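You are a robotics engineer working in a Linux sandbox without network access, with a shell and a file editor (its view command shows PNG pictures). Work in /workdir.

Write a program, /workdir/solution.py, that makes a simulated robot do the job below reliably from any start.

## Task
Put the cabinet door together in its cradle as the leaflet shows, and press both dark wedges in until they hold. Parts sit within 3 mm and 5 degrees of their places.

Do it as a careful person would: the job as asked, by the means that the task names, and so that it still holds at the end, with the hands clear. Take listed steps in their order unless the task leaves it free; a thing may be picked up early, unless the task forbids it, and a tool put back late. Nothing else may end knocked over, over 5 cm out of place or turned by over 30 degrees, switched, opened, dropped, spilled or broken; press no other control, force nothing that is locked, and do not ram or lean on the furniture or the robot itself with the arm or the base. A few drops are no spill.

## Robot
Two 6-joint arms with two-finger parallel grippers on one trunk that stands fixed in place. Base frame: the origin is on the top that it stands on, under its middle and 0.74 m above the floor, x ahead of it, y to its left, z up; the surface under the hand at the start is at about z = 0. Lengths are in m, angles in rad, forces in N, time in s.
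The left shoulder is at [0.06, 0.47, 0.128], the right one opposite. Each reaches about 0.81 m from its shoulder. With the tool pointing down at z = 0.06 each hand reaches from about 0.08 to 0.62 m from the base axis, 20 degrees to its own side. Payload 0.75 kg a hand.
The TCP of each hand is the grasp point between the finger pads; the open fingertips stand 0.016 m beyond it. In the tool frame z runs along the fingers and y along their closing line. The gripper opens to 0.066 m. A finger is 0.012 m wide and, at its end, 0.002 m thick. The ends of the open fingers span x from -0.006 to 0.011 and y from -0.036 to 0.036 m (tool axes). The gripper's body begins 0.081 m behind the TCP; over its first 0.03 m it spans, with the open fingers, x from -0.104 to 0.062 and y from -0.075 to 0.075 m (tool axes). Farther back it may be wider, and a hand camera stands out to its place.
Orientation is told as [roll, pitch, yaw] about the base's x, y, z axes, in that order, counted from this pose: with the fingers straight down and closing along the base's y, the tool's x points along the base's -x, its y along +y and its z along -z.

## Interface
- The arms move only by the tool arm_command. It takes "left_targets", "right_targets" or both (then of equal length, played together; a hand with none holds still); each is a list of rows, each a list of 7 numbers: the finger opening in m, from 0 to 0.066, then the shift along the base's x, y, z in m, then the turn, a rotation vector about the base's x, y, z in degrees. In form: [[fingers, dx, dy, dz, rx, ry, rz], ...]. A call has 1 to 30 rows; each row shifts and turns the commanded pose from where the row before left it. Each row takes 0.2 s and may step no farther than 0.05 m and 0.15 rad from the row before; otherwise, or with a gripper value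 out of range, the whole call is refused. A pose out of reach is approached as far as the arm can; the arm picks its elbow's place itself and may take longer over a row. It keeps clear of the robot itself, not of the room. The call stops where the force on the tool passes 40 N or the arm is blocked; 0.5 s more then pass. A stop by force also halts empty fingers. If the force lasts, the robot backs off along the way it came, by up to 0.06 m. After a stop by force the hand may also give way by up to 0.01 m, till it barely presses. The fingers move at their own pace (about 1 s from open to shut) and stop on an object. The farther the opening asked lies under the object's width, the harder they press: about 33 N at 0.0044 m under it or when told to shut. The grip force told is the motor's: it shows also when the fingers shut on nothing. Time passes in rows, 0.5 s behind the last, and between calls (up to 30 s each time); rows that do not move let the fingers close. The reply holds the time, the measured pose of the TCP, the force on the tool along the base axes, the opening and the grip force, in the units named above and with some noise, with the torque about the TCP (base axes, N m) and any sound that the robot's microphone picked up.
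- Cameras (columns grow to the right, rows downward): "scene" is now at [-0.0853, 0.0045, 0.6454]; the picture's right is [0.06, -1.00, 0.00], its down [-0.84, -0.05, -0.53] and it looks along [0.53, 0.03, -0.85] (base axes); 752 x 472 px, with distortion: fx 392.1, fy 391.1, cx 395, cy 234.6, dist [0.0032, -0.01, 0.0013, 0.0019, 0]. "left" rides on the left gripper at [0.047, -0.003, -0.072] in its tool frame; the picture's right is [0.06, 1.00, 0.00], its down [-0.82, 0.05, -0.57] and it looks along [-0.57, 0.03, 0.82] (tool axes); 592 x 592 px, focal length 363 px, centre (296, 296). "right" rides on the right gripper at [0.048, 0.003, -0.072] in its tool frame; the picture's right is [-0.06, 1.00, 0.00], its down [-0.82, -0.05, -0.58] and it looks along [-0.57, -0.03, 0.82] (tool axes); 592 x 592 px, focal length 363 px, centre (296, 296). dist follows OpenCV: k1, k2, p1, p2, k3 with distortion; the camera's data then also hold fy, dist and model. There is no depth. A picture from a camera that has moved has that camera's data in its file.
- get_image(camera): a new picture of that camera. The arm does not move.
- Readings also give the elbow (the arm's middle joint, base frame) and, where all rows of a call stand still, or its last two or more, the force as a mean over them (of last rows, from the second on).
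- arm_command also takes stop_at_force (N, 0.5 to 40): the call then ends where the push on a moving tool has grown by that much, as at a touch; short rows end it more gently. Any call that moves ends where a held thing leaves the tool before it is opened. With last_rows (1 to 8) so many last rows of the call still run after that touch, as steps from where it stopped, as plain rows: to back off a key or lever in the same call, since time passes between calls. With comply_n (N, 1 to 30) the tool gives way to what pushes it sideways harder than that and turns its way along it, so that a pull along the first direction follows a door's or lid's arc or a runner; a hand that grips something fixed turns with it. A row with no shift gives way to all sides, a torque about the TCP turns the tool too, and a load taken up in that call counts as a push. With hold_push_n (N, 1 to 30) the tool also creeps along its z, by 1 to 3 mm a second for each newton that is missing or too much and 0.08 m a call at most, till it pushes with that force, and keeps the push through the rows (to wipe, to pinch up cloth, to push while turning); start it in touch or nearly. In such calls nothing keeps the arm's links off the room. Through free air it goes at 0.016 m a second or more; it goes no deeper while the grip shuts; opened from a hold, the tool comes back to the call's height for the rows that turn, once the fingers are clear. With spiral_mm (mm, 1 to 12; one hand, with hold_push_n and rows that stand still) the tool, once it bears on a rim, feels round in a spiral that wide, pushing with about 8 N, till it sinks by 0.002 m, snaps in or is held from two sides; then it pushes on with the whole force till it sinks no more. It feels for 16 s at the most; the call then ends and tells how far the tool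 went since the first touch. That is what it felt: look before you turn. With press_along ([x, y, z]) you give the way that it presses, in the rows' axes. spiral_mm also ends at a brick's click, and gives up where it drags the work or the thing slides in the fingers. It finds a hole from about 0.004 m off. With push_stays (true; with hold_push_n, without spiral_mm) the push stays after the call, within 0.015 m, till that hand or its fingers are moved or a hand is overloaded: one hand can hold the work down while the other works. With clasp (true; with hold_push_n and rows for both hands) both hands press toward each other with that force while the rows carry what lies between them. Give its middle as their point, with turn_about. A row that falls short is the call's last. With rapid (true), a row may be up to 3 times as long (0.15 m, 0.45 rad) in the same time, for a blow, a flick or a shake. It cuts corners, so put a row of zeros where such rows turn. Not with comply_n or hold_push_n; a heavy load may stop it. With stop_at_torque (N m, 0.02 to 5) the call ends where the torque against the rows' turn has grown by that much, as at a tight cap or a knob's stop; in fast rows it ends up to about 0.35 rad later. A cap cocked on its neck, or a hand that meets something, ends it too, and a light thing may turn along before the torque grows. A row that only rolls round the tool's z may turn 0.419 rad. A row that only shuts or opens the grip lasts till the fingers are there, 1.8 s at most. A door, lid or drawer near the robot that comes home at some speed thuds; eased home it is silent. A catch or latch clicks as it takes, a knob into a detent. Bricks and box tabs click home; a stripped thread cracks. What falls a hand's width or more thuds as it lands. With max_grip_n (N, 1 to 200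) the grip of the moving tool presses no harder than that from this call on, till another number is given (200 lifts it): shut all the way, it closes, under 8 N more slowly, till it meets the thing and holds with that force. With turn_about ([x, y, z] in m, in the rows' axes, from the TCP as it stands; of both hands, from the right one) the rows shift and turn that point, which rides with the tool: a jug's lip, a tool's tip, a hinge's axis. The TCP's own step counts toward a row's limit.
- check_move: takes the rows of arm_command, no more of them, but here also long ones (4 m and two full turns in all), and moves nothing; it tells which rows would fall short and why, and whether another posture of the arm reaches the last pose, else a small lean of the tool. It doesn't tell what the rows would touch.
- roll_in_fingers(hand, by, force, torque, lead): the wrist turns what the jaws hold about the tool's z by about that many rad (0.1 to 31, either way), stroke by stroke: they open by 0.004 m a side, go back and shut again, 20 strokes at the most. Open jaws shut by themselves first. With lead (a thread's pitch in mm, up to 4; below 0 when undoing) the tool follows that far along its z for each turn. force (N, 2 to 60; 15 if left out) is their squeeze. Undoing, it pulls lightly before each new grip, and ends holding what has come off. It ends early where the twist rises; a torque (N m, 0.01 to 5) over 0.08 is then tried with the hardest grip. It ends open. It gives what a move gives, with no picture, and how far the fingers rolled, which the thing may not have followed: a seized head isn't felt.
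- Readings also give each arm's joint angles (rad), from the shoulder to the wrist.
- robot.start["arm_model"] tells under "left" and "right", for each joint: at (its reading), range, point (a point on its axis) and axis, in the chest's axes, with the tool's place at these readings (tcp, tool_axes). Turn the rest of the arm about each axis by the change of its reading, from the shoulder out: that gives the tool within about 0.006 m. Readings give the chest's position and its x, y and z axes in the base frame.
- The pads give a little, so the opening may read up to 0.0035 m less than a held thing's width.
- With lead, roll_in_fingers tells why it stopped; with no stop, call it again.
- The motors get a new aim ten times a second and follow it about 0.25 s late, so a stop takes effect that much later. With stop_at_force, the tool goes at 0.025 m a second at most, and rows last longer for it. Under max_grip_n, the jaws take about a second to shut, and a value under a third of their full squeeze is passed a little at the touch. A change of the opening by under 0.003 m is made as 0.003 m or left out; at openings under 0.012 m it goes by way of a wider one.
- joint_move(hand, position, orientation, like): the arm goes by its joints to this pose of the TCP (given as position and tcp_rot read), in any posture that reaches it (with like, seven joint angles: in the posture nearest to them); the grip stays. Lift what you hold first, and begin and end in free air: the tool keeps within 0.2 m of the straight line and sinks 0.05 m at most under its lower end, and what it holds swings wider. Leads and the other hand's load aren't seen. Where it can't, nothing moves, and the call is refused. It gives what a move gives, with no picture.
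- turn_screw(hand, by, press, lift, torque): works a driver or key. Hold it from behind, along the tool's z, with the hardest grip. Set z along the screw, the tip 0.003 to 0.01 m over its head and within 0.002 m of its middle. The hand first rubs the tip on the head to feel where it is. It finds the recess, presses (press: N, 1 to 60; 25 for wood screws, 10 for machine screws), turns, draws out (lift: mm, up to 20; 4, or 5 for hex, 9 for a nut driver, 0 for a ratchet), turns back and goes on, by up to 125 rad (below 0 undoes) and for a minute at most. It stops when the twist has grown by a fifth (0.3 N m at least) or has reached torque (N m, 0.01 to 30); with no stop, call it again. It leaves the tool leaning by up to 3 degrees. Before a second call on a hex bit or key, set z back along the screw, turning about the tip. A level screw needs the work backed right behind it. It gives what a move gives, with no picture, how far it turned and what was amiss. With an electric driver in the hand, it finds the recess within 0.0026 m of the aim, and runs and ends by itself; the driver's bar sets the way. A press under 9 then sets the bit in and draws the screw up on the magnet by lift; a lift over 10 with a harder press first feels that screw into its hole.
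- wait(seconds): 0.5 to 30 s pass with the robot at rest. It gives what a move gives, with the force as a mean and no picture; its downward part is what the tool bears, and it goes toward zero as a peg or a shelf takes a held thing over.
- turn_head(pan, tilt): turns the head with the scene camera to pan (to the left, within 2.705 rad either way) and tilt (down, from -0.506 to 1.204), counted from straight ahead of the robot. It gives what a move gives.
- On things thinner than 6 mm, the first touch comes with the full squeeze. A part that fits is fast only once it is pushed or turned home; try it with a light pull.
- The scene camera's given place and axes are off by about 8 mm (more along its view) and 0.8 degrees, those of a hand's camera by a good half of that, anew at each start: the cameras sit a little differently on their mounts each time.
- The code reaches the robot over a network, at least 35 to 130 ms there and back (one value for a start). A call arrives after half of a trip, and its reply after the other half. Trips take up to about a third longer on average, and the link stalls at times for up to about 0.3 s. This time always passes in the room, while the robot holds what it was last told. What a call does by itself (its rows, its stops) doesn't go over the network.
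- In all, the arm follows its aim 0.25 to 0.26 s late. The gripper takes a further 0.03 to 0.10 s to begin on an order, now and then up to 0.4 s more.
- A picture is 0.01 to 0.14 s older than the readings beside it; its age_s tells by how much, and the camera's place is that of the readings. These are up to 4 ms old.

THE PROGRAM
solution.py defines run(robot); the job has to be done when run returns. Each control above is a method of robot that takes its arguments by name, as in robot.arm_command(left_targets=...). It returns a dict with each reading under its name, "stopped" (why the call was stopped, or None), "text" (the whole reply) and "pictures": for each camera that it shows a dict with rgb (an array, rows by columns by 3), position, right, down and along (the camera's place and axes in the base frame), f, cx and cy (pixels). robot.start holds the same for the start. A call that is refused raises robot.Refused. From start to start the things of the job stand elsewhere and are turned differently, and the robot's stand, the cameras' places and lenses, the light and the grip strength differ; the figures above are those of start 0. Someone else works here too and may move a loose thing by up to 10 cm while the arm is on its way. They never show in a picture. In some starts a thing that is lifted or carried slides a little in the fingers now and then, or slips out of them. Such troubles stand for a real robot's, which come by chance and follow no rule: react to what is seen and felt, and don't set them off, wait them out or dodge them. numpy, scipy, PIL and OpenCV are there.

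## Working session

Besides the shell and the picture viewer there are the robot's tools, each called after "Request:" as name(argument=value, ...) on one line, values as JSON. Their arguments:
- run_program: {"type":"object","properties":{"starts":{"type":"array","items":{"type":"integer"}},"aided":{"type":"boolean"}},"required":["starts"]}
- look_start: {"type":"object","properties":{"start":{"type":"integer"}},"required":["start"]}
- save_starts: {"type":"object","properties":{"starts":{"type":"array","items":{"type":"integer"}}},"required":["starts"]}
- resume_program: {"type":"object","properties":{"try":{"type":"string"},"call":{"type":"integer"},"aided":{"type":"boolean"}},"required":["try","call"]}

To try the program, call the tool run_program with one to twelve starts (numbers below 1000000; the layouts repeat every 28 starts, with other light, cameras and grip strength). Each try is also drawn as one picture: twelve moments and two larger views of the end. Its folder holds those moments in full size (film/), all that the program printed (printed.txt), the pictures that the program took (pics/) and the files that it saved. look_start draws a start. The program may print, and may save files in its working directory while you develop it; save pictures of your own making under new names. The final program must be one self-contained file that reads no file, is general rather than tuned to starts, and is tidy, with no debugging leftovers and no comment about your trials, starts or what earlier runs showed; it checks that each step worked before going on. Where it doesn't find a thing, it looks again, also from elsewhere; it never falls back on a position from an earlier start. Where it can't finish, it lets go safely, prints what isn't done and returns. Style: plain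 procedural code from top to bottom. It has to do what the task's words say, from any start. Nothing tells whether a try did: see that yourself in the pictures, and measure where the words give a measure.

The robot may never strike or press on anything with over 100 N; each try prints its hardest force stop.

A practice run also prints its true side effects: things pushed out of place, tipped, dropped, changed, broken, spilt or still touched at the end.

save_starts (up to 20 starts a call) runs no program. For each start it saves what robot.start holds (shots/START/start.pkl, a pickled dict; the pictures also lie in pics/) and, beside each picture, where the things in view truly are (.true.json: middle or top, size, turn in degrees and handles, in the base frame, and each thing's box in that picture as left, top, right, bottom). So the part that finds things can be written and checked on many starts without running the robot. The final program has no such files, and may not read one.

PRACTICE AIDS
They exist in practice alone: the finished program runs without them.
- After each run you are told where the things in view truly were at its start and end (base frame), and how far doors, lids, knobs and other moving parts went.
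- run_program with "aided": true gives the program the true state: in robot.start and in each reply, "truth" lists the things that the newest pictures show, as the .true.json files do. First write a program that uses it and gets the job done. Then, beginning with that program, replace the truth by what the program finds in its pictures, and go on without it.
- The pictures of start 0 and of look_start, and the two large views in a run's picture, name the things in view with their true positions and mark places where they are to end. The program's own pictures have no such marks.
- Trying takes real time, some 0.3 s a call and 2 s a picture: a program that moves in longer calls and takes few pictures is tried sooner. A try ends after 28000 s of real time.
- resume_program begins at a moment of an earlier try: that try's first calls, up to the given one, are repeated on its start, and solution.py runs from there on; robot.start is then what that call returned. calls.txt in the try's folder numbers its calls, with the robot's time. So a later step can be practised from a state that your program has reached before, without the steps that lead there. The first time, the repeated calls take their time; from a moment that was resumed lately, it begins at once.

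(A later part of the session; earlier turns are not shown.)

```bash
cd /workdir && cat src/f_move.py
```

```text
# ---------------------------------------------------------------- moving

# A joint starts to move only once its aim leads it by this much, beyond what its load asks for.
FRICTION = np.array([0.0048, 0.0105, 0.0075, 0.003, 0.0025, 0.005])
JERK = np.array([0.001, 0.0015, 0.003, 0.002, 0.002, 0.003])        # how far from its goal it then stops
GIVE = np.array([0.0035, 0.0035, 0.0028, 0.018, 0.012, 0.03])       # radians for each N m


def bodies_of(job, *without):
    """Shapes and poses of the things, but for the named ones."""
    return [(SHAPES[thing["kind"]], thing["pose"]) for name, thing in job["things"].items()
            if name not in without and thing["state"] != "lost"]


def fixtures(job):
    return [name for name, thing in job["things"].items() if thing["state"] == "fixed"]


def tool_of(arm):
    return tool_pose(arm["hand"], arm["joints"], arm["errors"])


def nearby_posture(arm, tools):
    """Joint readings for these tool poses, with the wrist the way round that it is now."""
    return postures(arm["hand"], tools, arm["errors"], RESERVE)[int(arm["joints"][4] < 0)]


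def holder_of(job, name):
    return next((arm for arm in job["arms"].values() if arm["held"] == name), None)


def call(job, control, **arguments):
    """Calls the robot and keeps its readings. Raises RuntimeError on a stop or if a held part is gone."""
    reply = getattr(job["robot"], control)(**arguments)
    if job["pressed"] and "snap" in str(reply.get("heard")):
        job["pressed"].update(fast=True, pose=job["pressed"]["seat"])
    for hand, arm in job["arms"].items():
        read_arm(arm, reply)
        if reply["stopped"] and (arguments.get("hand") == hand or hand + "_targets" in arguments):
            arm.update(aim=arm["joints"].copy(), knocked=True)
    for arm in job["arms"].values():
        if arm["held"]:
            thing = job["things"][arm["held"]]
            thing["pose"] = tool_of(arm) @ arm["grip"]
            if arm["width"] < 0.003:
                arm["held"] = None
                thing.update(state="lost", tumbled=True)
                raise RuntimeError(f"the {thing['kind']} slipped out of the hand")
    if reply["stopped"]:
        raise RuntimeError(f"a move was stopped: {reply['stopped']}")
    return reply


def read_arm(arm, reply):
    """Keeps the joint readings, made finer by the reading of the tool's place."""
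    hand = arm["hand"]
    joints = np.delete(reply[hand + "_joint angles"], 2)
    axes, origins = links(hand, joints, NO_ERRORS)
    slopes = joint_slopes(hand, axes, origins, origins[5])[:3]
    miss = reply[hand + "_position"] - origins[5]
    arm["joints"] = joints + slopes.T @ np.linalg.solve(slopes @ slopes.T + 0.01 * np.eye(3), miss)
    arm["width"] = reply[hand + "_width"]
    arm["force"] = np.array(reply[hand + "_contact_force"])


def send(job, arm, aims):
    """Leads the arm through these joint aims, a row for each."""
    for first in range(0, len(aims), 30):
        rows = []
        for aim in aims[first:first + 30]:
            step = difference(tool_pose(arm["hand"], aim, NO_ERRORS), tool_pose(arm["hand"], arm["aim"], NO_ERRORS))
            parts = 1 + int(max(length(step[:3]) / 0.045, length(step[3:]) / 0.14))
            rows += [[arm["opening"], *(step[:3] / parts).tolist(), *np.degrees(step[3:] / parts).tolist()]] * parts
            arm["aim"] = aim
        for start in range(0, len(rows), 30):
            call(job, "arm_command", **{arm["hand"] + "_targets": rows[start:start + 30]})


def set_fingers(job, arm, opening):
    opening = float(np.clip(opening, 0, OPEN))
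    if opening != arm["opening"]:
        arm["opening"] = opening
        send(job, arm, [arm["aim"]])


def sag(arm, joints):
    """The lead that the joints need to bear the arm's own weight."""
    axes, origins = links(arm["hand"], joints, NO_ERRORS)
    lifts = joint_slopes(arm["hand"], axes, origins, origins[5] - 0.1 * axes[5][:, 2])[2]
    return lifts * [0, 0.038, 0.028, 0.085, 0.07, 0]


def swing(job, arm, goal, splits=0):
    """One straight move in joint space; in halves or by rows if the robot refuses it."""
    start, aim = arm["joints"], goal + sag(arm, goal)
    tool = tool_pose(arm["hand"], aim, NO_ERRORS)
    axes = tool[:3, :3] @ TOOL_DOWN
    angles = np.arctan2([axes[2, 1], -axes[2, 0], axes[1, 0]], [axes[2, 2], length(axes[:2, 0]), axes[0, 0]])
    try:
        before, arm["aim"] = arm["aim"], aim
        call(job, "joint_move", hand=arm["hand"], position=tool[:3, 3].tolist(), orientation=angles.tolist(),
             like=np.insert(aim, 2, 0).tolist())
    except job["robot"].Refused:
        arm["aim"] = before
        if splits < 2:
            swing(job, arm, (start + goal) / 2, splits + 1)
            return swing(job, arm, goal, splits + 1)
        send(job, arm, np.linspace(before, aim, 2 + int(np.abs(aim - before).max() / 0.06))[1:])
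    if np.abs(difference(tool, tool_pose(arm["hand"], arm["joints"], NO_ERRORS))).max() > 0.1:
        raise RuntimeError(f"the {arm['hand']} arm did not get to its posture")
    seen = aim - arm["joints"] - FRICTION * np.sign(goal - start) - sag(arm, goal)
    arm["lead"] = sag(arm, goal) + np.clip(0.4 * seen, -0.004, 0.004) * (np.abs(goal - start) > 0.04)


def obstacles_for(job, arm, *without):
    return bodies_of(job, arm["held"], *without) + arm_bodies(job["arms"][OTHER[arm["hand"]]])


def load_of(job, arm):
    return load_balls(SHAPES[job["things"][arm["held"]]["kind"]], arm["grip"]) if arm["held"] else None


def way_out(arm, joints, room):
    """Postures that begin with these and take the hand straight back or up, out of a tight place."""
    tool = tool_pose(arm["hand"], joints, arm["errors"])
    best, most = joints[None], room(joints)[0]
    least = most - 0.002
    for way in (np.array([0, 0, 1]), -tool[:3, 2]):
        tools = np.array([shift(*way * 0.01 * k) @ tool for k in range(13)])
        path = postures(arm["hand"], tools, arm["errors"])[int(joints[4] < 0)]
        for count in range(2, len(path) + 1):
            if most > ROOM or not (np.abs(path[count - 1] - path[count - 2]) < 0.25).all():
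                break
            here = room(path[count - 1])[0]
            if here < least:
                break
            if here > most + 0.002:
                best, most = path[:count], here
    return best


def travel(job, arm, goal):
    """Takes the arm and what it holds to a posture, round everything that is known."""
    if np.abs(goal - arm["joints"]).max() < 0.04:
        return
    bodies, load = obstacles_for(job, arm), load_of(job, arm)

    def room(joints):
        return room_for(arm, joints, bodies, arm["width"], load, job["floor"])

    leaving, coming = way_out(arm, arm["joints"], room), way_out(arm, goal, room)[::-1]
    path = (route(leaving[-1], coming[0], room, ROOM, job["rng"])
            or route(leaving[-1], coming[0], room, 0.6 * ROOM, job["rng"]))
    if path is None:
        raise RuntimeError(f"no free way for the {arm['hand']} arm")
    lead_along(job, arm, leaving[1:])
    for corner in path:
        for stage in np.linspace(arm["joints"], corner, 2 + int(np.abs(corner - arm["joints"]) @ LEVERS / 1.1))[1:]:
            swing(job, arm, stage)
    if np.abs(arm["joints"] - coming[0]).max() > 0.15:
        raise RuntimeError(f"the {arm['hand']} arm did not get to its posture")
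    lead_along(job, arm, coming[1:], free=True)


def park(job, arm):
    travel(job, arm, PARKED)


def bend_elbow(job, arm):
    """Brings back an elbow that is straight or bent the wrong way. It only gets over in a sweep at full stretch."""
    travel(job, arm, np.array([0.0, 0.05, 0.16, 0.0, 0.8, 0.0]))
    travel(job, arm, np.array([0.0, 0.45, 0.4, 0.0, 2.0, 0.0]))
    park(job, arm)


def lead_along(job, arm, path, free=False):
    """Leads the joints through these postures, making up for their friction and sag. In free air it learns the sag."""
    if not len(path):
        return
    before = arm["joints"]
    lead = np.clip(arm["aim"] - before, arm["lead"] - FRICTION - 0.005, arm["lead"] + FRICTION + 0.005)
    aims = []
    for joints, step in zip(path, np.diff(np.vstack([before, path]), axis=0)):
        way = np.sign(step) * (np.abs(step) * min(len(path), 3) > 0.001)
        wanted = arm["lead"] + FRICTION * way
        lead = np.where(way * (wanted - lead) > 0, wanted, lead)
        aims.append(joints + lead)
    send(job, arm, aims)
    arm["lead"] = arm["lead"] + sag(arm, path[-1]) - sag(arm, before)
    if free and np.abs(path[-1] - arm["joints"]).max() < 0.012:
        seen = arm["aim"] - arm["joints"] - FRICTION * way
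        arm["lead"] = arm["lead"] + 0.35 * (seen - arm["lead"]) * (way * (arm["joints"] - before) > 0.003)


def follow(job, arm, tools, free=False):
    """Leads the tool through these poses, which lie close to one another."""
    path = nearby_posture(arm, np.array(tools))
    if not (np.abs(np.diff(np.vstack([arm["joints"], path]), axis=0)) < 0.4).all():
        raise RuntimeError(f"the {arm['hand']} arm can't follow a straight line here")
    lead_along(job, arm, path, free)


def steer(job, arm, goal, free=False):
    """Leads the tool along a straight line."""
    start = tool_of(arm)
    change = difference(goal, start)
    count = 1 + int(max(length(change[:3]), 0.2 * length(change[3:])) / 0.01)
    follow(job, arm, [nudged(start, change * k / count) for k in range(1, count + 1)], free)


def advance(job, arm, start, goal, stages):
    """Leads the tool along a straight line in stages. Ends, and gives False, where something holds it back."""
    for share in np.arange(1, stages + 1) / stages:
        stage = nudged(start, difference(goal, start) * share)
        steer(job, arm, stage)
        if length(difference(stage, tool_of(arm))[:3]) > 0.006:
            return False
    return True


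def edge_toward(job, arm, goal, points, weights, free):
    """A short move with only those joints whose help outweighs their jerk. Gives False if there are none.

    The weights tell how much a miss of the tool's given points counts, along the base's axes.
    """
    tool = tool_of(arm)
    axes, origins = links(arm["hand"], arm["joints"], arm["errors"])
    scale = np.array(weights) / np.sqrt(len(points))
    slopes = [joint_slopes(arm["hand"], axes, origins, point) for point in apply(tool, points)]
    slopes = np.vstack([scale[:, None] * slope[:3] for slope in slopes] + [0.06 * slopes[0][3:]])
    miss = np.r_[(scale * (apply(goal, points) - apply(tool, points))).ravel(), 0.06 * difference(goal, tool)[3:]]
    best, least = None, miss @ miss
    for chosen in (np.arange(1, 64)[:, None] >> np.arange(6) & 1):
        used = slopes * chosen
        step = np.linalg.solve(used.T @ used + 1e-5 * np.eye(6), used.T @ miss)
        left = ((miss - used @ step) ** 2).sum() + ((used * JERK) ** 2).sum()
        if left < least:
            best, least = step, left
    if best is not None:
        lead_along(job, arm, arm["joints"] + np.outer([0.5, 1], best), free)
    return best is not None


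def settle(job, arm, goal, points=(PINCH,), weights=(1, 1, 1), tries=5):
    """Brings the tool's given points as near to their goal as the joints allow. Gives the miss that is left."""
    if length(difference(goal, tool_of(arm)) * [1, 1, 1, 0.2, 0.2, 0.2]) > 0.008:
        steer(job, arm, goal, free=True)
    for _ in range(tries):
        if not edge_toward(job, arm, goal, points, weights, True):
            break
    return np.linalg.norm((apply(goal, points) - apply(tool_of(arm), points)) * weights, axis=1).max()


def press(job, arm, touch, force):
    """Lets the fingertips bear down with this force, straight above or below where this tool pose has them."""
    rise = (apply(tool_of(arm), FINGERTIP) - apply(touch, FINGERTIP))[2]
    joints = nearby_posture(arm, shift(z=rise) @ touch)
    if not (np.abs(joints - arm["joints"]) < 0.1).all():
        raise RuntimeError(f"the {arm['hand']} hand has slid off")
    axes, origins = links(arm["hand"], joints, arm["errors"])
    torques = -force * joint_slopes(arm["hand"], axes, origins, apply(shift(z=rise) @ touch, FINGERTIP))[2]
    aim = joints + arm["lead"] + GIVE * torques + FRICTION * np.clip(torques / 0.5, -1, 1) * 0.8
    send(job, arm, np.linspace(arm["aim"], aim, 2 + int(np.abs(aim - arm["aim"]).max() / 0.015))[1:])


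# ---------------------------------------------------------------- looking

def snap(job, camera):
    """A picture whose camera pose is fitted to the cradle and racks; this also calibrates the camera or arm."""
    view = view_of(job["robot"].get_image(camera=camera)["pictures"][camera])
    arm = job["arms"].get(camera)
    limbs = [body for each in job["arms"].values() for body in arm_bodies(each)[3 if each is arm else 0:]]
    view.update(camera=camera, robot=POLE + limbs)
    jitter = spread_of(0.0004, 0.0012)
    if arm:
        view["pose"], slope = camera_model(arm, arm["joints"])
        view["own hand"] = hand_bodies(inverse(view["pose"]) @ tool_of(arm), arm["width"])
        doubt, wide = slope @ arm["doubt"] @ slope.T + 2 * jitter, spread_of(0.008, 0.04)
    else:
        view["pose"], doubt = job["scene"] or (view["pose"], spread_of(0.008, 0.015))
        wide = spread_of(0.008, 0.015)
    colour = table_colour(view, bodies_of(job))
    if colour is not None and len(job["table"][camera]) < 7:
        job["table"][camera].append(colour)
    usual = np.median(job["table"][camera] or job["table"]["scene"], 0)
    view["table"] = usual if colour is None else usual - usual.mean() + colour.mean()
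    if not job["things"]:
        return view
    names = fixtures(job)
    fixed, others = [(SHAPES[name], job["things"][name]["pose"]) for name in names], bodies_of(job, *names)
    found = fit_camera(view, fixed, others, view["pose"], doubt, job["rng"])
    for _ in range(3):
        if found["support"] < 0.55 and found["count"] > 60 and (not arm or len(arm["sightings"]) < 6):
            again = fit_camera(view, fixed, others, view["pose"], wide, job["rng"])
            found = again if again["support"] > found["support"] else found
    if found["support"] >= 0.55 and found["count"] > 30:
        view.update(pose=found["pose"], fitted=True)
        if not arm:
            job["scene"] = view["pose"], 2 * jitter
        elif found["count"] > 60:
            trust = np.linalg.inv(np.linalg.inv(found["weight"] / 4 + np.eye(6)) + jitter)
            arm["sightings"].append((arm["joints"], view["pose"], trust))
            calibrate(arm)
    return view


def pictures(job, *cameras):
    call(job, "wait", seconds=0.5)
    return [snap(job, camera) for camera in cameras]


def singly(job, *cameras):
    """Pictures as groups of one, to be fitted one after another."""
    return [[view] for view in pictures(job, *cameras)]


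def viewpoint(job, arm, points, distance, liking, without=(), keep_off=()):
    """The posture from which the hand's camera best shows the points; liking(view, joints) adds to the choice."""
    rng, middle = job["rng"], points.mean(0)
    count = 1500
    rise, heading = rng.uniform(0.15, 1.45, count), rng.uniform(-np.pi, np.pi, count)
    axes = about(2, heading) @ about(1, np.pi / 2 + rise) @ about(2, rng.uniform(-np.pi, np.pi, count))
    places = middle - axes[..., 2] * rng.uniform(*distance, (count, 1))
    cameras = pose(axes @ about(0, -rng.uniform(0.0, 0.4, count)), places)
    _, joints, cost = reachable(arm, (cameras @ inverse(arm["mount"]))[:, None])
    joints = joints[:, 0]
    cost = 0.2 * cost + 0.08 * np.abs(joints - arm["joints"]) @ LEVERS
    kept = np.nonzero(cost < np.quantile(np.r_[cost, 9], 0.7))[0][:300]
    if len(kept):
        bodies = obstacles_for(job, arm) + list(keep_off)
        kept = kept[room_for(arm, joints[kept], bodies, arm["width"], None, job["floor"]) > ROOM + 0.005][:100]
    best, most = None, -np.inf
    for index in kept:
        view = {**arm["lens"], "pose": camera_model(arm, joints[index])[0],
                "robot": POLE + arm_bodies(arm, joints[index])[:2] + arm_bodies(job["arms"][OTHER[arm["hand"]]])}
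        shown = showing(view, points, bodies_of(job, *without)).mean()
        worth = shown + liking(view, joints[index]) - cost[index] if shown > 0.2 else -np.inf
        if worth > most:
            best, most = joints[index], worth
    return best


def look_at(job, arm, points, distance, liking, without=(), keep_off=()):
    """Takes the free hand to a good viewpoint and gives its picture in a list, or an empty list."""
    set_fingers(job, arm, OPEN)
    joints = viewpoint(job, arm, points, distance, liking, without, keep_off)
    if joints is None:
        return []
    travel(job, arm, joints)
    return pictures(job, arm["hand"])


def skin_of(thing):
    return apply(thing["pose"], SHAPES[thing["kind"]]["skin"][:40])


def refit(job, name, groups, doubt):
    """Fits a thing to one group of views after another, about where it should be; the last counts most.

    Gives 1, and keeps the new pose, if some group bears it out; else -1 if one speaks against it; else 0.
    """
    thing = job["things"][name]
    shape, others = SHAPES[thing["kind"]], bodies_of(job, name)
    verdict = 0
    for views in filter(None, groups):
        best = None
        for scale in (1, 3, 3, 6, 10):
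            found = fit_body(views, shape, others, thing["pose"], doubt * scale ** 2, job["rng"])
            if scale > 1:
                found = fit_body(views, shape, others, found["pose"], doubt, job["rng"])
                found["support"] -= 5 / (found["count"] + 5)        # a wide search matches a few edges by chance
            if not best or found["support"] + found["worth"] > best["support"] + best["worth"] + 0.02 * scale:
                best = found
            if best["count"] < 8 or (scale > 1 and best["support"] > 0.7):
                break
        if best["support"] > 0.5:
            thing["pose"], verdict = best["pose"], 1
            doubt = np.linalg.inv(np.linalg.inv(doubt) + best["weight"] / 4) + spread_of(0.0012, 0.006)
        elif not verdict and best["support"] < 0.33 and best["count"] > 25:
            verdict = -1
    arm = holder_of(job, name)
    if arm:
        arm["grip"] = inverse(tool_of(arm)) @ thing["pose"]
    return verdict


def other_poses(job, arm, views):
    """Where the held part may have got to, by turning about the line of the pads or by sliding between the fingers."""
    tool, grip, rng, count = tool_of(arm), arm["grip"], job["rng"], 15000
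    for angle in (0.5, -0.5, 1, -1, 1.5, -1.5):
        yield tool @ shift(*PINCH) @ turn(y=angle) @ shift(*-PINCH) @ grip
    shape = SHAPES[job["things"][arm["held"]]["kind"]]
    touches = apply(grip, rng.uniform(shape["low"], shape["high"], (count, 3))) * [1, 0, 1]
    angles, depths = rng.uniform(-np.pi, np.pi, count), rng.uniform(-0.06, 0.008, count)
    frames = (tool @ pose(about(1, angles), np.outer(depths, (0, 0, 1)))
              @ pose(about(1, np.zeros(count)), -touches) @ grip)
    maps = [evidence(view, shape["material"], bodies_of(job, arm["held"])) for view in views]
    points = (shape["skin"][:60] @ np.swapaxes(frames[:, :3, :3], 1, 2) + frames[:, None, :3, 3]).astype(np.float32)
    yield from frames[np.argsort(-agreement(votes(views, maps, points)).mean(1))[:4]]


def measure_held(job, arm, *groups):
    """Finds how the part lies in the hand. Of a wedge, the fingers hide too much from the hand's own camera."""
    tool, thing, grip = tool_of(arm), job["things"][arm["held"]], arm["grip"]
    twist = 0.025 if arm["width"] > 0.03 else 0.015
    groups = [[view for view in views if (view["camera"], thing["kind"]) != (arm["hand"], "wedge")] for views in groups]
    for number, frame in enumerate(itertools.chain([tool @ grip], other_poses(job, arm, sum(groups, [])))):
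        thing["pose"], carry = frame, carried_to(apply(tool, PINCH), frame[:3, 3])
        doubt = carry @ own_spread(tool, np.array([0.003, 0.0015, 0.003]), np.array([twist, 0.04, twist])) @ carry.T
        if refit(job, arm["held"], groups, doubt) >= (1 if number else 0):
            return
    arm["grip"], thing["pose"] = grip, tool @ grip
    raise RuntimeError(f"the {thing['kind']} can't be made out in the hand")
```

```bash
cd /workdir && cat src/h_carry.py
```

```text
# ---------------------------------------------------------------- choosing holds

HOVER = 0.012           # above the height at which a part begins to enter
HAND_OVER = 1.2         # its cost against that of awkward holds
HOPELESS = 6.0          # the cost of a hold that is hardly worth trying

# Per kind: its leading points; the heights above its seat at which they pass a rim, at which it is checked
# and at which it is let go; how far it is lifted at first; how far from its middle and how hard it is pushed home.
FITS = {"rail": {"tips": [(0, 0, -RAIL_END)], "rims": (0.044, 0.035),
                 "check": 0.0, "release": 0.0, "lift": 0.065, "push": (0, 15)},
        "panel": {"tips": [(0, -0.06, -0.068), (0, 0.06, -0.068)], "rims": (0.173, 0.129, 0.009),
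                  "check": 0.02, "release": 0.02, "lift": 0.065, "push": (0.015, 15)},
        "upper stile": {"tips": [(0, -PITCH, -0.0225), (0, PITCH, -0.0225)], "rims": (0.044, 0.035, 0.008),
                        "check": 0.0, "release": 0.0, "lift": 0.065, "push": (0.1, 20)},
        "wedge": {"tips": [(0, 0, -WEDGE_END)], "rims": (0.0305,),
                  "check": 0.018, "release": 0.01, "lift": 0.042, "push": (0, 30)}}
FITS["end rail"] = FITS["middle rail"] = FITS["rail"]


def lift_for(thing):
    return np.array([0, 0, FITS[thing["kind"]]["lift"]])


def seats_for(job, kind):
    """The poses in the door that are still free for this kind of part."""
    ends = [shift(y=-PITCH, z=RAIL_HEIGHT), turn(z=np.pi) @ shift(y=-PITCH, z=RAIL_HEIGHT)]
    wedge = shift(y=0.1685, z=DOOR_TOP - 0.0065)
    seats = {"rail": ends + [shift(z=RAIL_HEIGHT)], "end rail": ends, "middle rail": [shift(z=RAIL_HEIGHT)],
             "panel": [shift(y=side * PITCH / 2, z=PANEL_HEIGHT) for side in (1, -1)],
             "upper stile": [shift(z=UPPER_HEIGHT)], "wedge": [wedge, turn(z=np.pi) @ wedge]}[kind]
    taken = [thing["seat"][:3, 3] for thing in job["things"].values() if thing["state"] == "placed"]
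    return [seat for seat in (job["jig"] @ seat for seat in seats)
            if all(length(seat[:3, 3] - place) > 0.01 for place in taken)]


def cheapest(plans):
    return min(plans, key=lambda plan: plan["cost"], default=None)


def shunned(arm, tools):
    """A cost for tool poses that are like those in which this arm has failed."""
    unlike = [((tools - failed)[:, :3] ** 2).sum(1) @ [2, 2, 2, 1500] for failed in arm["failed"]]
    return 0.8 * np.exp(-np.reshape(unlike, (len(unlike), len(tools)))).sum(0)


def holds(arm, tools, openings, way, bodies):
    """Those of the tool poses that the arm can come in to, with these openings, and can carry from along way.

    Gives their numbers, their postures (backed off, at the part, half way, at the end of the way) and costs.
    """
    chains = np.stack([tools @ shift(z=-BACK_OFF), tools, shift(*way / 2) @ tools, shift(*way) @ tools], 1)
    index, joints, cost = reachable(arm, chains)
    room, openings = np.full(len(index), ROOM), np.broadcast_to(openings, len(tools))[index]
    for stage in (1, 0, 2, 3):
        for opening in np.unique(openings):
            alive = (room > 0.001) & (openings == opening)
            if alive.any():
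                room[alive] = np.minimum(room[alive], room_for(arm, joints[alive, stage], bodies, opening))
    kept = room > 0.001
    return index[kept], joints[kept], (cost + shunned(arm, tools[index]) + 90 * np.maximum(0.008 - room, 0))[kept]


def seat_holds(job, arm, name, seat, tools, widths):
    """Like holds, for putting the part into this seat; the tool poses are given in the seat's frame."""
    fit = FITS[job["things"][name]["kind"]]
    return holds(arm, seat @ shift(z=fit["release"]) @ tools, widths + SLACK,
                 seat[:3, 2] * (fit["rims"][0] + HOVER - fit["release"]), bodies_of(job, name))


def good_grasps(job, arm, name):
    """The grasps with which this arm could put the part into a free seat, with their widths and costs."""
    kind = job["things"][name]["kind"]
    tools, widths, costs = GRASPS[kind]
    good = []
    for seat in seats_for(job, kind):
        index, _, cost = seat_holds(job, arm, name, seat, tools, widths)
        good += [(flip @ tools[index], widths[index], costs[index] + cost) for flip in SYMMETRIES[kind]]
    return [np.concatenate(part) for part in zip(*good)]


def some_of(costs, count, rng):
    """Numbers of the cheapest and of some others."""
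    order = np.argsort(costs)
    return np.r_[order[:count // 3], rng.permutation(order[count // 3:])[:count - count // 3]].astype(int)


def partners(grasps, tool, width, count, rng):
    """Those of the grasps with which a second hand can take the part from this hold."""
    index = np.nonzero(grasps[0][:, :3, 2] @ tool[:3, 2] < 0.4)[0]
    index = index[some_of(grasps[2][index], count, rng)]
    tools, widths, costs = (part[index] for part in grasps)
    apart = np.zeros(len(index))
    for each in np.unique(widths):
        apart[widths == each] = hands_apart(tools[widths == each], each, tool, width)
    kept = apart > 0.006
    return tools[kept], widths[kept], (costs + 60 * np.maximum(0.012 - apart, 0))[kept]


def plan_pick(job, name, onward=True, hands=HANDS):
    """The cheapest way to pick the part up, counting the hand-overs on its way into the door, or None."""
    thing, rng = job["things"][name], job["rng"]
    good = {hand: good_grasps(job, arm, name) if onward else GRASPS[thing["kind"]] for hand, arm in job["arms"].items()}
    bodies, plans = bodies_of(job, name), []
    for hand in hands:
        arm = job["arms"][hand]
        for direct, (tools, widths, costs) in ((True, good[hand]), (False, GRASPS[thing["kind"]])):
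            index, joints, cost = holds(arm, thing["pose"] @ tools, widths + SLACK, lift_for(thing), bodies)
            cost = cost + costs[index] + rng.uniform(0, 0.05, len(index))
            for k in some_of(cost, 3 if direct else 60, rng):
                total = cost[k] + (0 if direct else HAND_OVER)
                if total > min((plan["cost"] for plan in plans), default=np.inf):
                    continue
                if not direct:
                    after = partners(good[OTHER[hand]], tools[index[k]], widths[index[k]], 200, rng)[2]
                    total += after.min(initial=3 * HAND_OVER)
                plans.append({"cost": total, "arm": arm, "grasp": tools[index[k]], "width": widths[index[k]],
                              "joints": joints[k]})
    return cheapest(plans)


def plan_tweeze(job, name):
    """How to take a wedge out of a tight place with the very fingertips, at any slant that there is room for."""
    thing, rng, count = job["things"][name], job["rng"], 5000
    bodies, plans = bodies_of(job, name), []
    for (axis, width), slack in itertools.product(enumerate((WEDGE_THICKNESS, 0.009, 2 * WEDGE_END)), (0.008, 0.013)):
        lines = np.outer(rng.choice([-1, 1], count), np.eye(3)[axis])
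        ways = (rng.normal(size=(count, 3)) * 0.6 - thing["pose"][2, :3]) * (lines == 0)
        ways /= np.linalg.norm(ways, axis=1)[:, None]
        depth, along = rng.uniform(-0.0005, 0.004, count), rng.uniform(-0.016, 0.019, count) * (axis < 2)
        square = pose(np.stack([np.cross(lines, ways), lines, ways], 2),
                      depth[:, None] * ways + np.outer(along, (0, 0, 1)))
        slant = rng.normal(size=(count, 3)) * [1, 0, 1] * 0.002 / width
        grasps = square @ pose(Rotation.from_rotvec(slant).as_matrix()) @ shift(*-FINGERTIP)
        tools, balls = thing["pose"] @ grasps, hand_balls(width + slack)
        placed = placed_balls(tools[:, :3, :3], tools[:, :3, 3], balls)
        room = np.minimum(gaps_to(bodies, placed, balls[:, 3]) + 0.001,
                          gaps_to([(SHAPES["wedge"], thing["pose"])], placed, balls[:, 3]))
        costs = (-600 * np.minimum(room, 0.004) - 300 * depth + 20 * np.abs(along)
                 + 1.5 * np.linalg.norm(slant, axis=1) + 2 * tools[:, 2, 2])
        kept = np.nonzero((room > 0.0015) & ((placed[..., 2] - balls[:, 3]).min(1) > 0.001))[0]
        for arm in job["arms"].values():
            index, joints, cost = holds(arm, tools[kept], width + slack, lift_for(thing), bodies)
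            plans += [{"cost": costs[k] + extra, "arm": arm, "width": width, "opening": width + slack,
                       "grasp": shift(*-0.0015 * thing["pose"][2, :3]) @ grasps[k], "joints": chain,
                       "hold": square[k] @ shift(*-FINGERTIP)}
                      for k, chain, extra in zip(kept[index], joints, cost)]
    return cheapest(plans)


def midair(job, arm, count):
    """Poses for the held part out in the open, with the arm's postures there and backed off, and their costs."""
    frames = pose(Rotation.from_quat(job["rng"].normal(size=(count, 4))).as_matrix(),
                  job["rng"].uniform((0.12, -0.15, 0.26), (0.4, 0.15, 0.44), (count, 3)))
    tools = frames @ inverse(arm["grip"])
    index, joints, cost = reachable(arm, np.stack([tools, tools @ shift(z=-BACK_OFF)], 1))
    return frames[index], joints, cost + 0.15 * np.abs(joints[:, 0] - arm["joints"]) @ LEVERS


def plan_hand_over(job, giver, grasps):
    """Where the other hand can take the held part with one of these grasps, or None."""
    taker, rng = job["arms"][OTHER[giver["hand"]]], job["rng"]
    tools, widths, costs = partners(grasps, inverse(giver["grip"]), giver["width"], 600, rng)
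    if not len(tools):
        return None
    costs = costs + shunned(taker, tools)
    frames, joints, cost = midair(job, giver, 12000)
    grasp = np.argsort(costs)[(rng.random(len(frames)) ** 2 * len(tools)).astype(int)]
    takes = frames @ tools[grasp]
    index, other_joints, other_cost = reachable(taker, np.stack([takes @ shift(z=-BACK_OFF), takes], 1))
    bodies, load = bodies_of(job, giver["held"]), load_of(job, giver)
    for k in np.argsort(cost[index] + other_cost + costs[grasp[index]])[:150]:
        giving, taking = joints[index[k]], other_joints[k]
        if (room_for(giver, giving, bodies + arm_bodies(taker, taking[1])[3:], OPEN, load).min() > ROOM
                and room_for(taker, taking, bodies + arm_bodies(giver, giving[0])[3:], OPEN).min() > ROOM):
            return {"giving": giving[0], "joints": taking, "grasp": tools[grasp[index[k]]],
                    "width": widths[grasp[index[k]]], "arm": taker}
    return None


# ---------------------------------------------------------------- taking parts

def widest(arm, joints, width, bodies):
    """An opening that leaves room both round a part of this width and to the bodies."""
    openings = np.minimum(width + np.array([0.024, 0.018, 0.014, 0.01]), OPEN)
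    rooms = [min(room_for(arm, joints, bodies, opening).min(), (opening - width) / 2) for opening in openings]
    return openings[int(np.argmax(np.round(rooms, 3)))]


def back_off(job, arm):
    steer(job, arm, tool_of(arm) @ shift(z=-BACK_OFF))


def close_on(job, name, plan):
    """Goes in from the backed-off pose and shuts the fingers on the part; backs off again if that fails."""
    arm, opening = plan["arm"], plan["arm"]["opening"]
    goal = job["things"][name]["pose"] @ plan["grasp"]
    settle(job, arm, goal @ shift(z=-0.03), tries=1)
    if advance(job, arm, goal @ shift(z=-0.03), goal, 3) and settle(job, arm, goal, tries=3) < 0.004:
        set_fingers(job, arm, 0)
        call(job, "wait", seconds=0.5)
        if max(plan["width"] - 0.0045, 0.003) < arm["width"] < max(plan["width"] + 0.0015, WEDGE_HEAD):
            return
        set_fingers(job, arm, opening)
    back_off(job, arm)
    raise RuntimeError(f"the fingers did not get hold of the {job['things'][name]['kind']}")


def feel_taper(arm):
    """Sets right how a wedge lies in the hand by the fingers' opening, which is wide only across its head."""
    at_head, across = apply(inverse(arm["grip"]), PINCH)[2] > 0, abs(arm["grip"][1, 1]) > 0.7
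    wide = WEDGE_THICKNESS < arm["width"] < WEDGE_HEAD
    if wide and not at_head:
        arm["grip"] = arm["grip"] @ turn(x=np.pi)
    if wide != across and (wide or at_head):
        arm["grip"] = arm["grip"] @ turn(z=np.pi / 2)


def let_go(job, arm):
    """Gives up the hold on a part that the hand can get no farther with."""
    name, arm["held"] = arm["held"], None
    job["things"][name].update(state="lost", tumbled=True)
    set_fingers(job, arm, arm["width"] + 0.016)
    back_off(job, arm)
    lose(job, name)


def check_unmoved(thing, before, grasp, leeway=1):
    change = difference(thing["pose"] @ grasp, before @ grasp) / leeway
    if length(change[:3]) > 0.01 or length(change[3:]) > 0.15:
        raise RuntimeError(f"the {thing['kind']} has shifted")


def approach(job, name, plan):
    """Takes the hand up to the part and sees that it is still there. An unclear view will do from the third time on."""
    arm, thing = plan["arm"], job["things"][name]
    travel(job, arm, plan["joints"][0])
    before = thing["pose"]
    if refit(job, name, singly(job, "scene", arm["hand"]), spread_of(0.002, 0.015)) < (1 if thing["misses"] < 3 else 0):
        lose(job, name)
    check_unmoved(thing, before, plan["grasp"])


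def comes_free(job, arm):
    """Tries a pressed wedge with a light pull. If the stile comes along, the wedge holds and is left where it was."""
    tool, wedge, stile = tool_of(arm), job["things"][arm["held"]], job["things"]["upper stile"]
    steer(job, arm, shift(z=0.016) @ tool)
    doubt = own_spread(stile["seat"], np.array([0.001, 0.001, 0.004]), np.array([0.02, 0.005, 0.005]))
    seen = refit(job, "upper stile", [pictures(job, arm["hand"], "scene")], doubt) > 0
    stays, stile["pose"] = seen and height_of(stile).max() < 0.005, stile["seat"]
    if not stays:
        steer(job, arm, shift(z=-0.002) @ tool)
        arm["held"] = None
        wedge.update(state="placed", fast=seen, pose=tool @ arm["grip"])
        set_fingers(job, arm, arm["width"] + 0.016)
        back_off(job, arm)
    return stays


def pick(job, name, plan):
    arm, thing = plan["arm"], job["things"][name]
    thing["misses"] += 1
    arm["failed"].append(thing["pose"] @ plan["grasp"])
    set_fingers(job, arm, plan.get("opening") or widest(arm, plan["joints"][:2], plan["width"], bodies_of(job, name)))
    approach(job, name, plan)
    close_on(job, name, plan)
    arm.update(held=name, grip=inverse(plan.get("hold", plan["grasp"])))
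    arm["failed"].pop()
    thing.update(state="held", misses=0, tries=0)
    if thing["kind"] == "wedge":
        feel_taper(arm)
    lifted = shift(*lift_for(thing)) @ tool_of(arm)
    try:
        if thing["kind"] == "wedge" and thing["pushes"] and not comes_free(job, arm):
            return
        steer(job, arm, lifted)
    except RuntimeError:
        if arm["held"]:
            let_go(job, arm)
        raise
    measure_held(job, arm, *singly(job, "scene", arm["hand"]))


def hand_over(job, giver, plan):
    taker, name = plan["arm"], giver["held"]
    thing, backed_off = job["things"][name], plan["joints"][0]
    park(job, taker)
    travel(job, giver, plan["giving"])
< truncated lines 288-319 >
...s[:, :3, :3], frames[:, :3, 3], rim), rim[:, 3] + margin)


def prospect(job, name, frame):
    """What it would cost to take the part on to the door from this pose."""
    moved = {**job, "things": {**job["things"], name: {**job["things"][name], "pose": frame}}}
    plan = plan_pick(moved, name) or plan_scoop(moved, name)
    return min(plan["cost"], HOPELESS) if plan else HOPELESS


def set_down(job, arm):
    """Lays the held part on a free spot of the table, where it can be taken again beside the growing door.

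    Where the hold allows no pose in which the part would rest, it is let go as low as can be.
    """
    name, rng, count = arm["held"], job["rng"], 12000
    thing = job["things"][name]
    shape = SHAPES[thing["kind"]]
    rests = np.array([pose()] if thing["kind"] == "upper stile" else
                     [turn(*way * np.pi / 2) for way in np.vstack([np.eye(3)[:2], -np.eye(3)[:2]])])
    frames = rests[rng.integers(len(rests), size=count)]
    tilted = rng.random(count) < 0.4
    tilts = Rotation.from_rotvec(rng.normal(size=(count, 3)) * 0.4 * tilted[:, None]).as_matrix()
    frames[:, :3, :3] = about(2, rng.uniform(-np.pi, np.pi, count)) @ tilts @ frames[:, :3, :3]
    frames[:, :2, 3] = rng.uniform((0.05, -0.3), (0.55, 0.4), (count, 2))
    drop = rng.choice([0, 0, 0, 0, 0.004, 0.008, 0.014, 0.025], count)
    frames[:, 2, 3] = drop - (frames[:, 2, :3] @ np.vstack(shape["solids"]).T).min(1)
    room = room_round(job, name, frames, 0.012)
    frames, tilted, drop, room = (part[room > 0] for part in (frames, tilted, drop, room))
    index, joints, cost = holds(arm, frames @ inverse(arm["grip"]), arm["width"] + 2 * SLACK,
                                lift_for(thing), bodies_of(job, name) + door_to_come(job, thing["kind"]))
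    if not len(index):
        raise RuntimeError(f"there is no free spot for the {thing['kind']}")
    cost = (cost - 30 * room[index] + 0.5 * np.abs(joints[:, 1] - arm["joints"]) @ LEVERS
            + tilted[index] * (8 + 50 * frames[index, 2, 3]) + 700 * drop[index])
    best = min(some_of(cost, 12 if thing["kind"] == "wedge" else 6, rng),
               key=lambda k: 0.5 * cost[k] + prospect(job, name, frames[index[k]]))
    frame, joints, falls = frames[index[best]], joints[best], tilted[index[best]] or drop[index[best]] > 0
    park(job, job["arms"][OTHER[arm["hand"]]])
    travel(job, arm, joints[-1])
    settle(job, arm, shift(z=0.008) @ frame @ inverse(arm["grip"]), tries=1)
    steer(job, arm, shift(z=-0.003) @ frame @ inverse(arm["grip"]))
    arm["held"] = None
    thing.update(state="loose", pose=frame, moves=thing["moves"] + 1, tumbled=thing["tumbled"] or falls)
    set_fingers(job, arm, widest(arm, joints[:2], arm["width"], bodies_of(job, name)))
    back_off(job, arm)
    if falls or refit(job, name, singly(job, arm["hand"], "scene"), spread_of(0.002, 0.015)) < 1:
        thing["state"] = "lost"


# ---------------------------------------------------------------- telling which way round a part is

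def read_taper(job, name):
    """Looks closely at a fallen wedge, at one face after another, to tell its head from its tip."""
    thing = job["things"][name]
    guesses = thing["pose"] @ np.array([turn(x=flip) @ turn(z=roll) for flip in (0, np.pi) for roll in (0, np.pi / 2)])
    place, merits, views = thing["pose"][:3, 3], np.zeros(4), []
    for attempt in range(5):
        def facing(view, joints):
            return 2 * abs(unit(view["pose"][:3, 3] - place) @ thing["pose"][:3, attempt % 2])

        for hand in sorted(HANDS, key=lambda hand: length(SHOULDER[hand] - place)):
            park(job, job["arms"][OTHER[hand]])
            seen = look_at(job, job["arms"][hand], skin_of(thing), (0.13, 0.2 + 0.04 * attempt), facing, [name])
            if seen:
                break
        views += seen
        for k, frame in enumerate(guesses if seen else ()):
            for doubt in (spread_of(0.003, 0.06), spread_of(0.001, 0.03)):
                found = fit_body(seen, SHAPES["wedge"], bodies_of(job, name), frame, doubt, job["rng"])
                frame = found["pose"]
            merits[k] += found["support"] + found["worth"]
        if len(views) > 1 and np.diff(np.sort(merits))[-1] > 0.15:
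            break
    thing["pose"] = guesses[merits.argmax()]
    if refit(job, name, [views], spread_of(0.002, 0.05)) < 1:
        lose(job, name)
    thing["tumbled"] = False


def edge_points(kind, side):
    """Rows of points across one edge of a rail or stile: its two rims, and between them where a groove would be."""
    runs = np.linspace(-0.052, 0.052, 21)
    if kind == "upper stile":
        runs = np.sign(runs + 0.001) * (0.025 + 2 * np.abs(runs))
    points = np.array([[(x, side * 0.0225, run) for x in (-0.007, -0.0025, 0, 0.0025, 0.007)] for run in runs])
    return points[..., [0, 2, 1]] if kind == "upper stile" else points


def show_edge(job, arm, points):
    """Turns this edge of the held part to the scene camera, and gives the picture."""
    frames, joints, cost = midair(job, arm, 12000)
    sights = np.einsum("nij,ni->nj", frames[:, :3, :3], job["scene"][0][:3, 3] - frames[:, :3, 3])
    far = np.linalg.norm(sights, axis=1)
    sights /= far[:, None]
    facing = sights @ unit(points.mean((0, 1)))
    cost = cost + 4 * far + 3 * np.abs(np.abs(sights[:, 0]) - 0.45) + 9 * np.maximum(0.6 - facing, 0)
    best = np.argsort(cost)[:250]
    best = best[room_for(arm, joints[best, 0], obstacles_for(job, arm), arm["width"], load_of(job, arm)) > ROOM]
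    if not len(best):
        raise RuntimeError("the part can't be turned to the camera")
    for k in best:
        view = {**job["scene lens"], "pose": job["scene"][0], "robot": arm_bodies(arm, joints[k, 0])}
        shown = showing(view, apply(frames[k], points).reshape(-1, 3), []).reshape(-1, 5).all(1)
        cost[k] += 10 * max(0.55 - shown.mean(), 0)
    travel(job, arm, joints[best[cost[best].argmin()], 0])
    views = pictures(job, "scene")
    measure_held(job, arm, views)
    return views[0]


def groove_contrast(job, name, view, points):
    """How much the middle of this edge differs in brightness from its rims."""
    points = apply(job["things"][name]["pose"], points.reshape(-1, 3))
    shown = showing(view, points, bodies_of(job, name)).reshape(-1, 5).all(1)
    light = np.log(colours_at(view, project(view, points)[0]).mean(1) + 4).reshape(-1, 5)[shown]
    if len(light) < 5:
        return None
    light = np.median(light - light[:, [0, 4]].mean(1, keepdims=True), 0)
    return np.abs(light[1:4]).max() - abs(light[0])


def read_grooves(job, arm):
    """Finds out which edges of the held part have a groove: that tells the rails apart, and a stile's underside."""
    name = arm["held"]
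    thing, grooved = job["things"][name], {}
    for side in (1, -1):
        points = edge_points(thing["kind"], side)
        for _ in range(4):
            contrast = groove_contrast(job, name, show_edge(job, arm, points), points)
            if contrast is not None and not 0.12 < contrast < 0.3:
                grooved[side] = contrast >= 0.3
                break
    stile, both = thing["kind"] == "upper stile", all(grooved.values())
    kind = "upper stile" if stile else "middle rail" if both else "end rail"
    if len(grooved) < 2 or not any(grooved.values()) or (stile and both) or not seats_for(job, kind):
        raise RuntimeError(f"the {thing['kind']}'s grooves can't be made out")
    if not grooved[-1 if stile else 1]:
        arm["grip"] = arm["grip"] @ (turn(y=np.pi) if stile else turn(z=np.pi))
    thing.update(kind=kind, pose=tool_of(arm) @ arm["grip"], tumbled=False)


# ---------------------------------------------------------------- working with the fingertips

def pointing(leans):
    """Tool poses with the fingertips at the origin, pointing down but for these leans about the tool's x and y."""
    return np.array([turn(x=np.pi) @ turn(z=roll) @ turn(*lean) @ shift(*-FINGERTIP)
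                     for roll in np.radians(np.arange(0, 360, 15)) for lean in leans])


STEEP = pointing([(0, lean) for lean in (0, 0.2, -0.2, 0.4, -0.4)])
SLANTED = pointing(list(itertools.product((0, 0.4, -0.4), (0, 0.3, -0.3, 0.6, -0.6, 0.9, -0.9))))


def touches(job, name, spot, way, stances):
    """The ways to set the shut fingertips on this spot of a part, and to move them along way."""
    tools, plans = spot @ stances, []
    for hand, arm in job["arms"].items():
        index, joints, cost = holds(arm, tools, 0.004, way, bodies_of(job, name))
        cost = cost + 4 * (1 + tools[index, :3, 2] @ spot[:3, 2]) + length(SHOULDER[hand] - spot[:3, 3])
        plans += [{"cost": cost[k], "arm": arm, "tool": stances[index[k]], "joints": joints[k], "way": way}
                  for k in range(len(index))]
    return plans


def feel_down(job, arm, touch, deepest):
    """Lowers the fingertips in short steps, from just above this tool pose, until they bear on something."""
    settle(job, arm, shift(z=0.005) @ touch, [FINGERTIP], (1, 1, 0.3))
    idle = arm["force"][2]
    for _ in range(12):
        before = apply(tool_of(arm), FINGERTIP)[2]
        sunk = apply(touch, FINGERTIP)[2] - before
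        steer(job, arm, shift(z=-sunk - 0.005) @ touch)
        if before - apply(tool_of(arm), FINGERTIP)[2] < 0.001 or sunk > deepest or arm["force"][2] > idle + 14:
            return


def plan_drag(job, name, share):
    """How to draw a lying part toward more room, by a spot this share of the way to its end; or None."""
    thing = job["things"][name]
    place, shape = thing["pose"][:3, 3], SHAPES[thing["kind"]]
    above = apply(thing["pose"], share * shape["high"] * (shape["high"] == shape["high"].max())) + [0, 0, 1]
    hull = solid_of([np.vstack(shape["solids"])], WOOD)
    spot = shift(*above - [0, 0, cast([(hull, thing["pose"])], above, np.array([[0, 0, -1.0]]))[0][0]])
    ways = np.array([(far * np.cos(angle), far * np.sin(angle), 0)
                     for angle in np.arange(16) * np.pi / 8 for far in (0.04, 0.09, 0.15)])
    room = np.array([room_round(job, name, np.array([shift(*way * stage) @ thing["pose"] for way in ways]),
                                0.02 * (stage == 1)) for stage in np.linspace(0, 1, 7)])
    costs = (-60 * room[-1] + 4 * np.linalg.norm((place + ways - job["jig"][:3, 3]) * [1, 0.6, 0], axis=1)
             + job["rng"].uniform(0, 0.3 * thing["moves"], len(ways)))
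    free = (room[1:-1].min(0) > np.minimum(room[0], 0.005) - 0.002) & (room[-1] > -0.02) & on_table(place + ways, 0.08)
    plans = []
    for k in np.argsort(costs):
        plan = free[k] and len(plans) < 14 and cheapest(touches(job, name, spot, ways[k], SLANTED))
        if plan:
            cost = plan["cost"] + 0.5 * costs[k] + prospect(job, name, shift(*ways[k]) @ thing["pose"])
            plans.append({**plan, "cost": cost, "tool": spot @ plan["tool"]})
    return cheapest(plans)


def drag(job, name):
    """Draws a lying part along the table with the fingertips."""
    thing = job["things"][name]
    thing["moves"] += 1
    shares = job["rng"].permutation([0, -0.65, 0.65]) if thing["moves"] > 2 else (0, -0.65, 0.65)
    plan = next(filter(None, (plan_drag(job, name, share) for share in shares)), None)
    if not plan:
        thing.update(state="lost", tumbled=True)
        raise RuntimeError(f"the {thing['kind']} lies where the fingers can't take it")
    arm, touch = plan["arm"], plan["tool"]
    set_fingers(job, arm, 0)
    travel(job, arm, plan["joints"][0])
    try:
        feel_down(job, arm, touch, 0.006)
        steer(job, arm, shift(*plan["way"]) @ shift(z=-0.003) @ tool_of(arm))
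    finally:
        thing["pose"] = shift(*plan["way"]) @ thing["pose"]
        steer(job, arm, shift(z=BACK_OFF) @ tool_of(arm))
    park(job, arm)
    thing.update(state="lost", misses=0)


def plan_scoop(job, name):
    """How to get one finger under the rim of a fallen panel, which is too wide for the jaws; or None."""
    if job["things"][name]["kind"] != "panel":
        return None
    frame = job["things"][name]["pose"]
    up = np.array([np.copysign(1, frame[2, 0]), 0, 0])
    options = []
    for inward, half in (((0, 0, 1), 0.068), ((0, 0, -1), 0.068), ((0, 1, 0), 0.0605), ((0, -1, 0), 0.0605)):
        for roll, pitch, depth, opening in itertools.product(
                (1, -1), np.radians((0, 10, 20, 29, 33)), (0.008, 0.014, 0.025, 0.045), (0.035, OPEN)):
            rim = pose(np.array([np.cross(roll * up, inward), roll * up, inward]).T, -half * np.array(inward))
            grasp = rim @ shift(*[0, 0, depth] - FINGERTIP)
            under = rim @ turn(x=roll * pitch) @ shift(*[0, roll * (opening / 2 - 0.0006), depth] - FINGERTIP)
            outside = shift(*np.multiply(inward, -depth - 0.015)) @ under
            raised = under @ shift(y=roll * max(2 * half * np.sin(pitch) - opening / 2, 0))
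            chain = frame @ np.array([shift(*0.035 * up) @ outside, outside, under, raised])
            options.append({"tools": np.array([*chain, shift(z=0.065) @ chain[-1]]), "opening": opening, "grasp": grasp,
                            "cost": pitch - 40 * depth + 0.5 * abs(inward[1])})
    plans = []
    for arm in job["arms"].values():
        for index, joints, cost in zip(*reachable(arm, np.array([option["tools"] for option in options]))):
            option = options[index]
            room = room_for(arm, joints, bodies_of(job, name), option["opening"], floor=-0.003).min()
            if room > 0.002:
                cost += option["cost"] + shunned(arm, option["tools"][2:3])[0]
                plans.append({**option, "arm": arm, "joints": joints, "cost": cost})
    return cheapest(plans)


def scoop(job, name, plan):
    """Slides the lower finger under the panel's rim, tips the panel up with it and shuts the jaws."""
    arm, thing = plan["arm"], job["things"][name]
    thing["misses"] += 1
    arm["failed"].append(plan["tools"][2])
    set_fingers(job, arm, plan["opening"])
    before = thing["pose"]
    approach(job, name, plan)
    above, outside, under, raised, lifted = thing["pose"] @ inverse(before) @ plan["tools"]
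    if min(apply(outside, FINGERTIP + [0, side * plan["opening"] / 2, 0])[2] for side in (1, -1)) < 0.007:
        feel_down(job, arm, outside, 0.008)
        under, raised = shift(z=tool_of(arm)[2, 3] - outside[2, 3] - 0.001) @ np.array([under, raised])
    else:
        settle(job, arm, outside)
    steer(job, arm, under)
    steer(job, arm, under @ shift(z=0.002))
    if not advance(job, arm, under, raised, 4):
        lifted = shift(*lift_for(thing)) @ tool_of(arm)
    set_fingers(job, arm, 0)
    call(job, "wait", seconds=0.5)
    if arm["width"] < 0.004:
        set_fingers(job, arm, plan["opening"])
        back_off(job, arm)
        lose(job, name)
    arm["failed"].pop()
    arm.update(held=name, grip=inverse(plan["grasp"]))
    thing.update(state="held", misses=0, tries=0)
    steer(job, arm, lifted)
    measure_held(job, arm, *singly(job, arm["hand"], "scene"))
```

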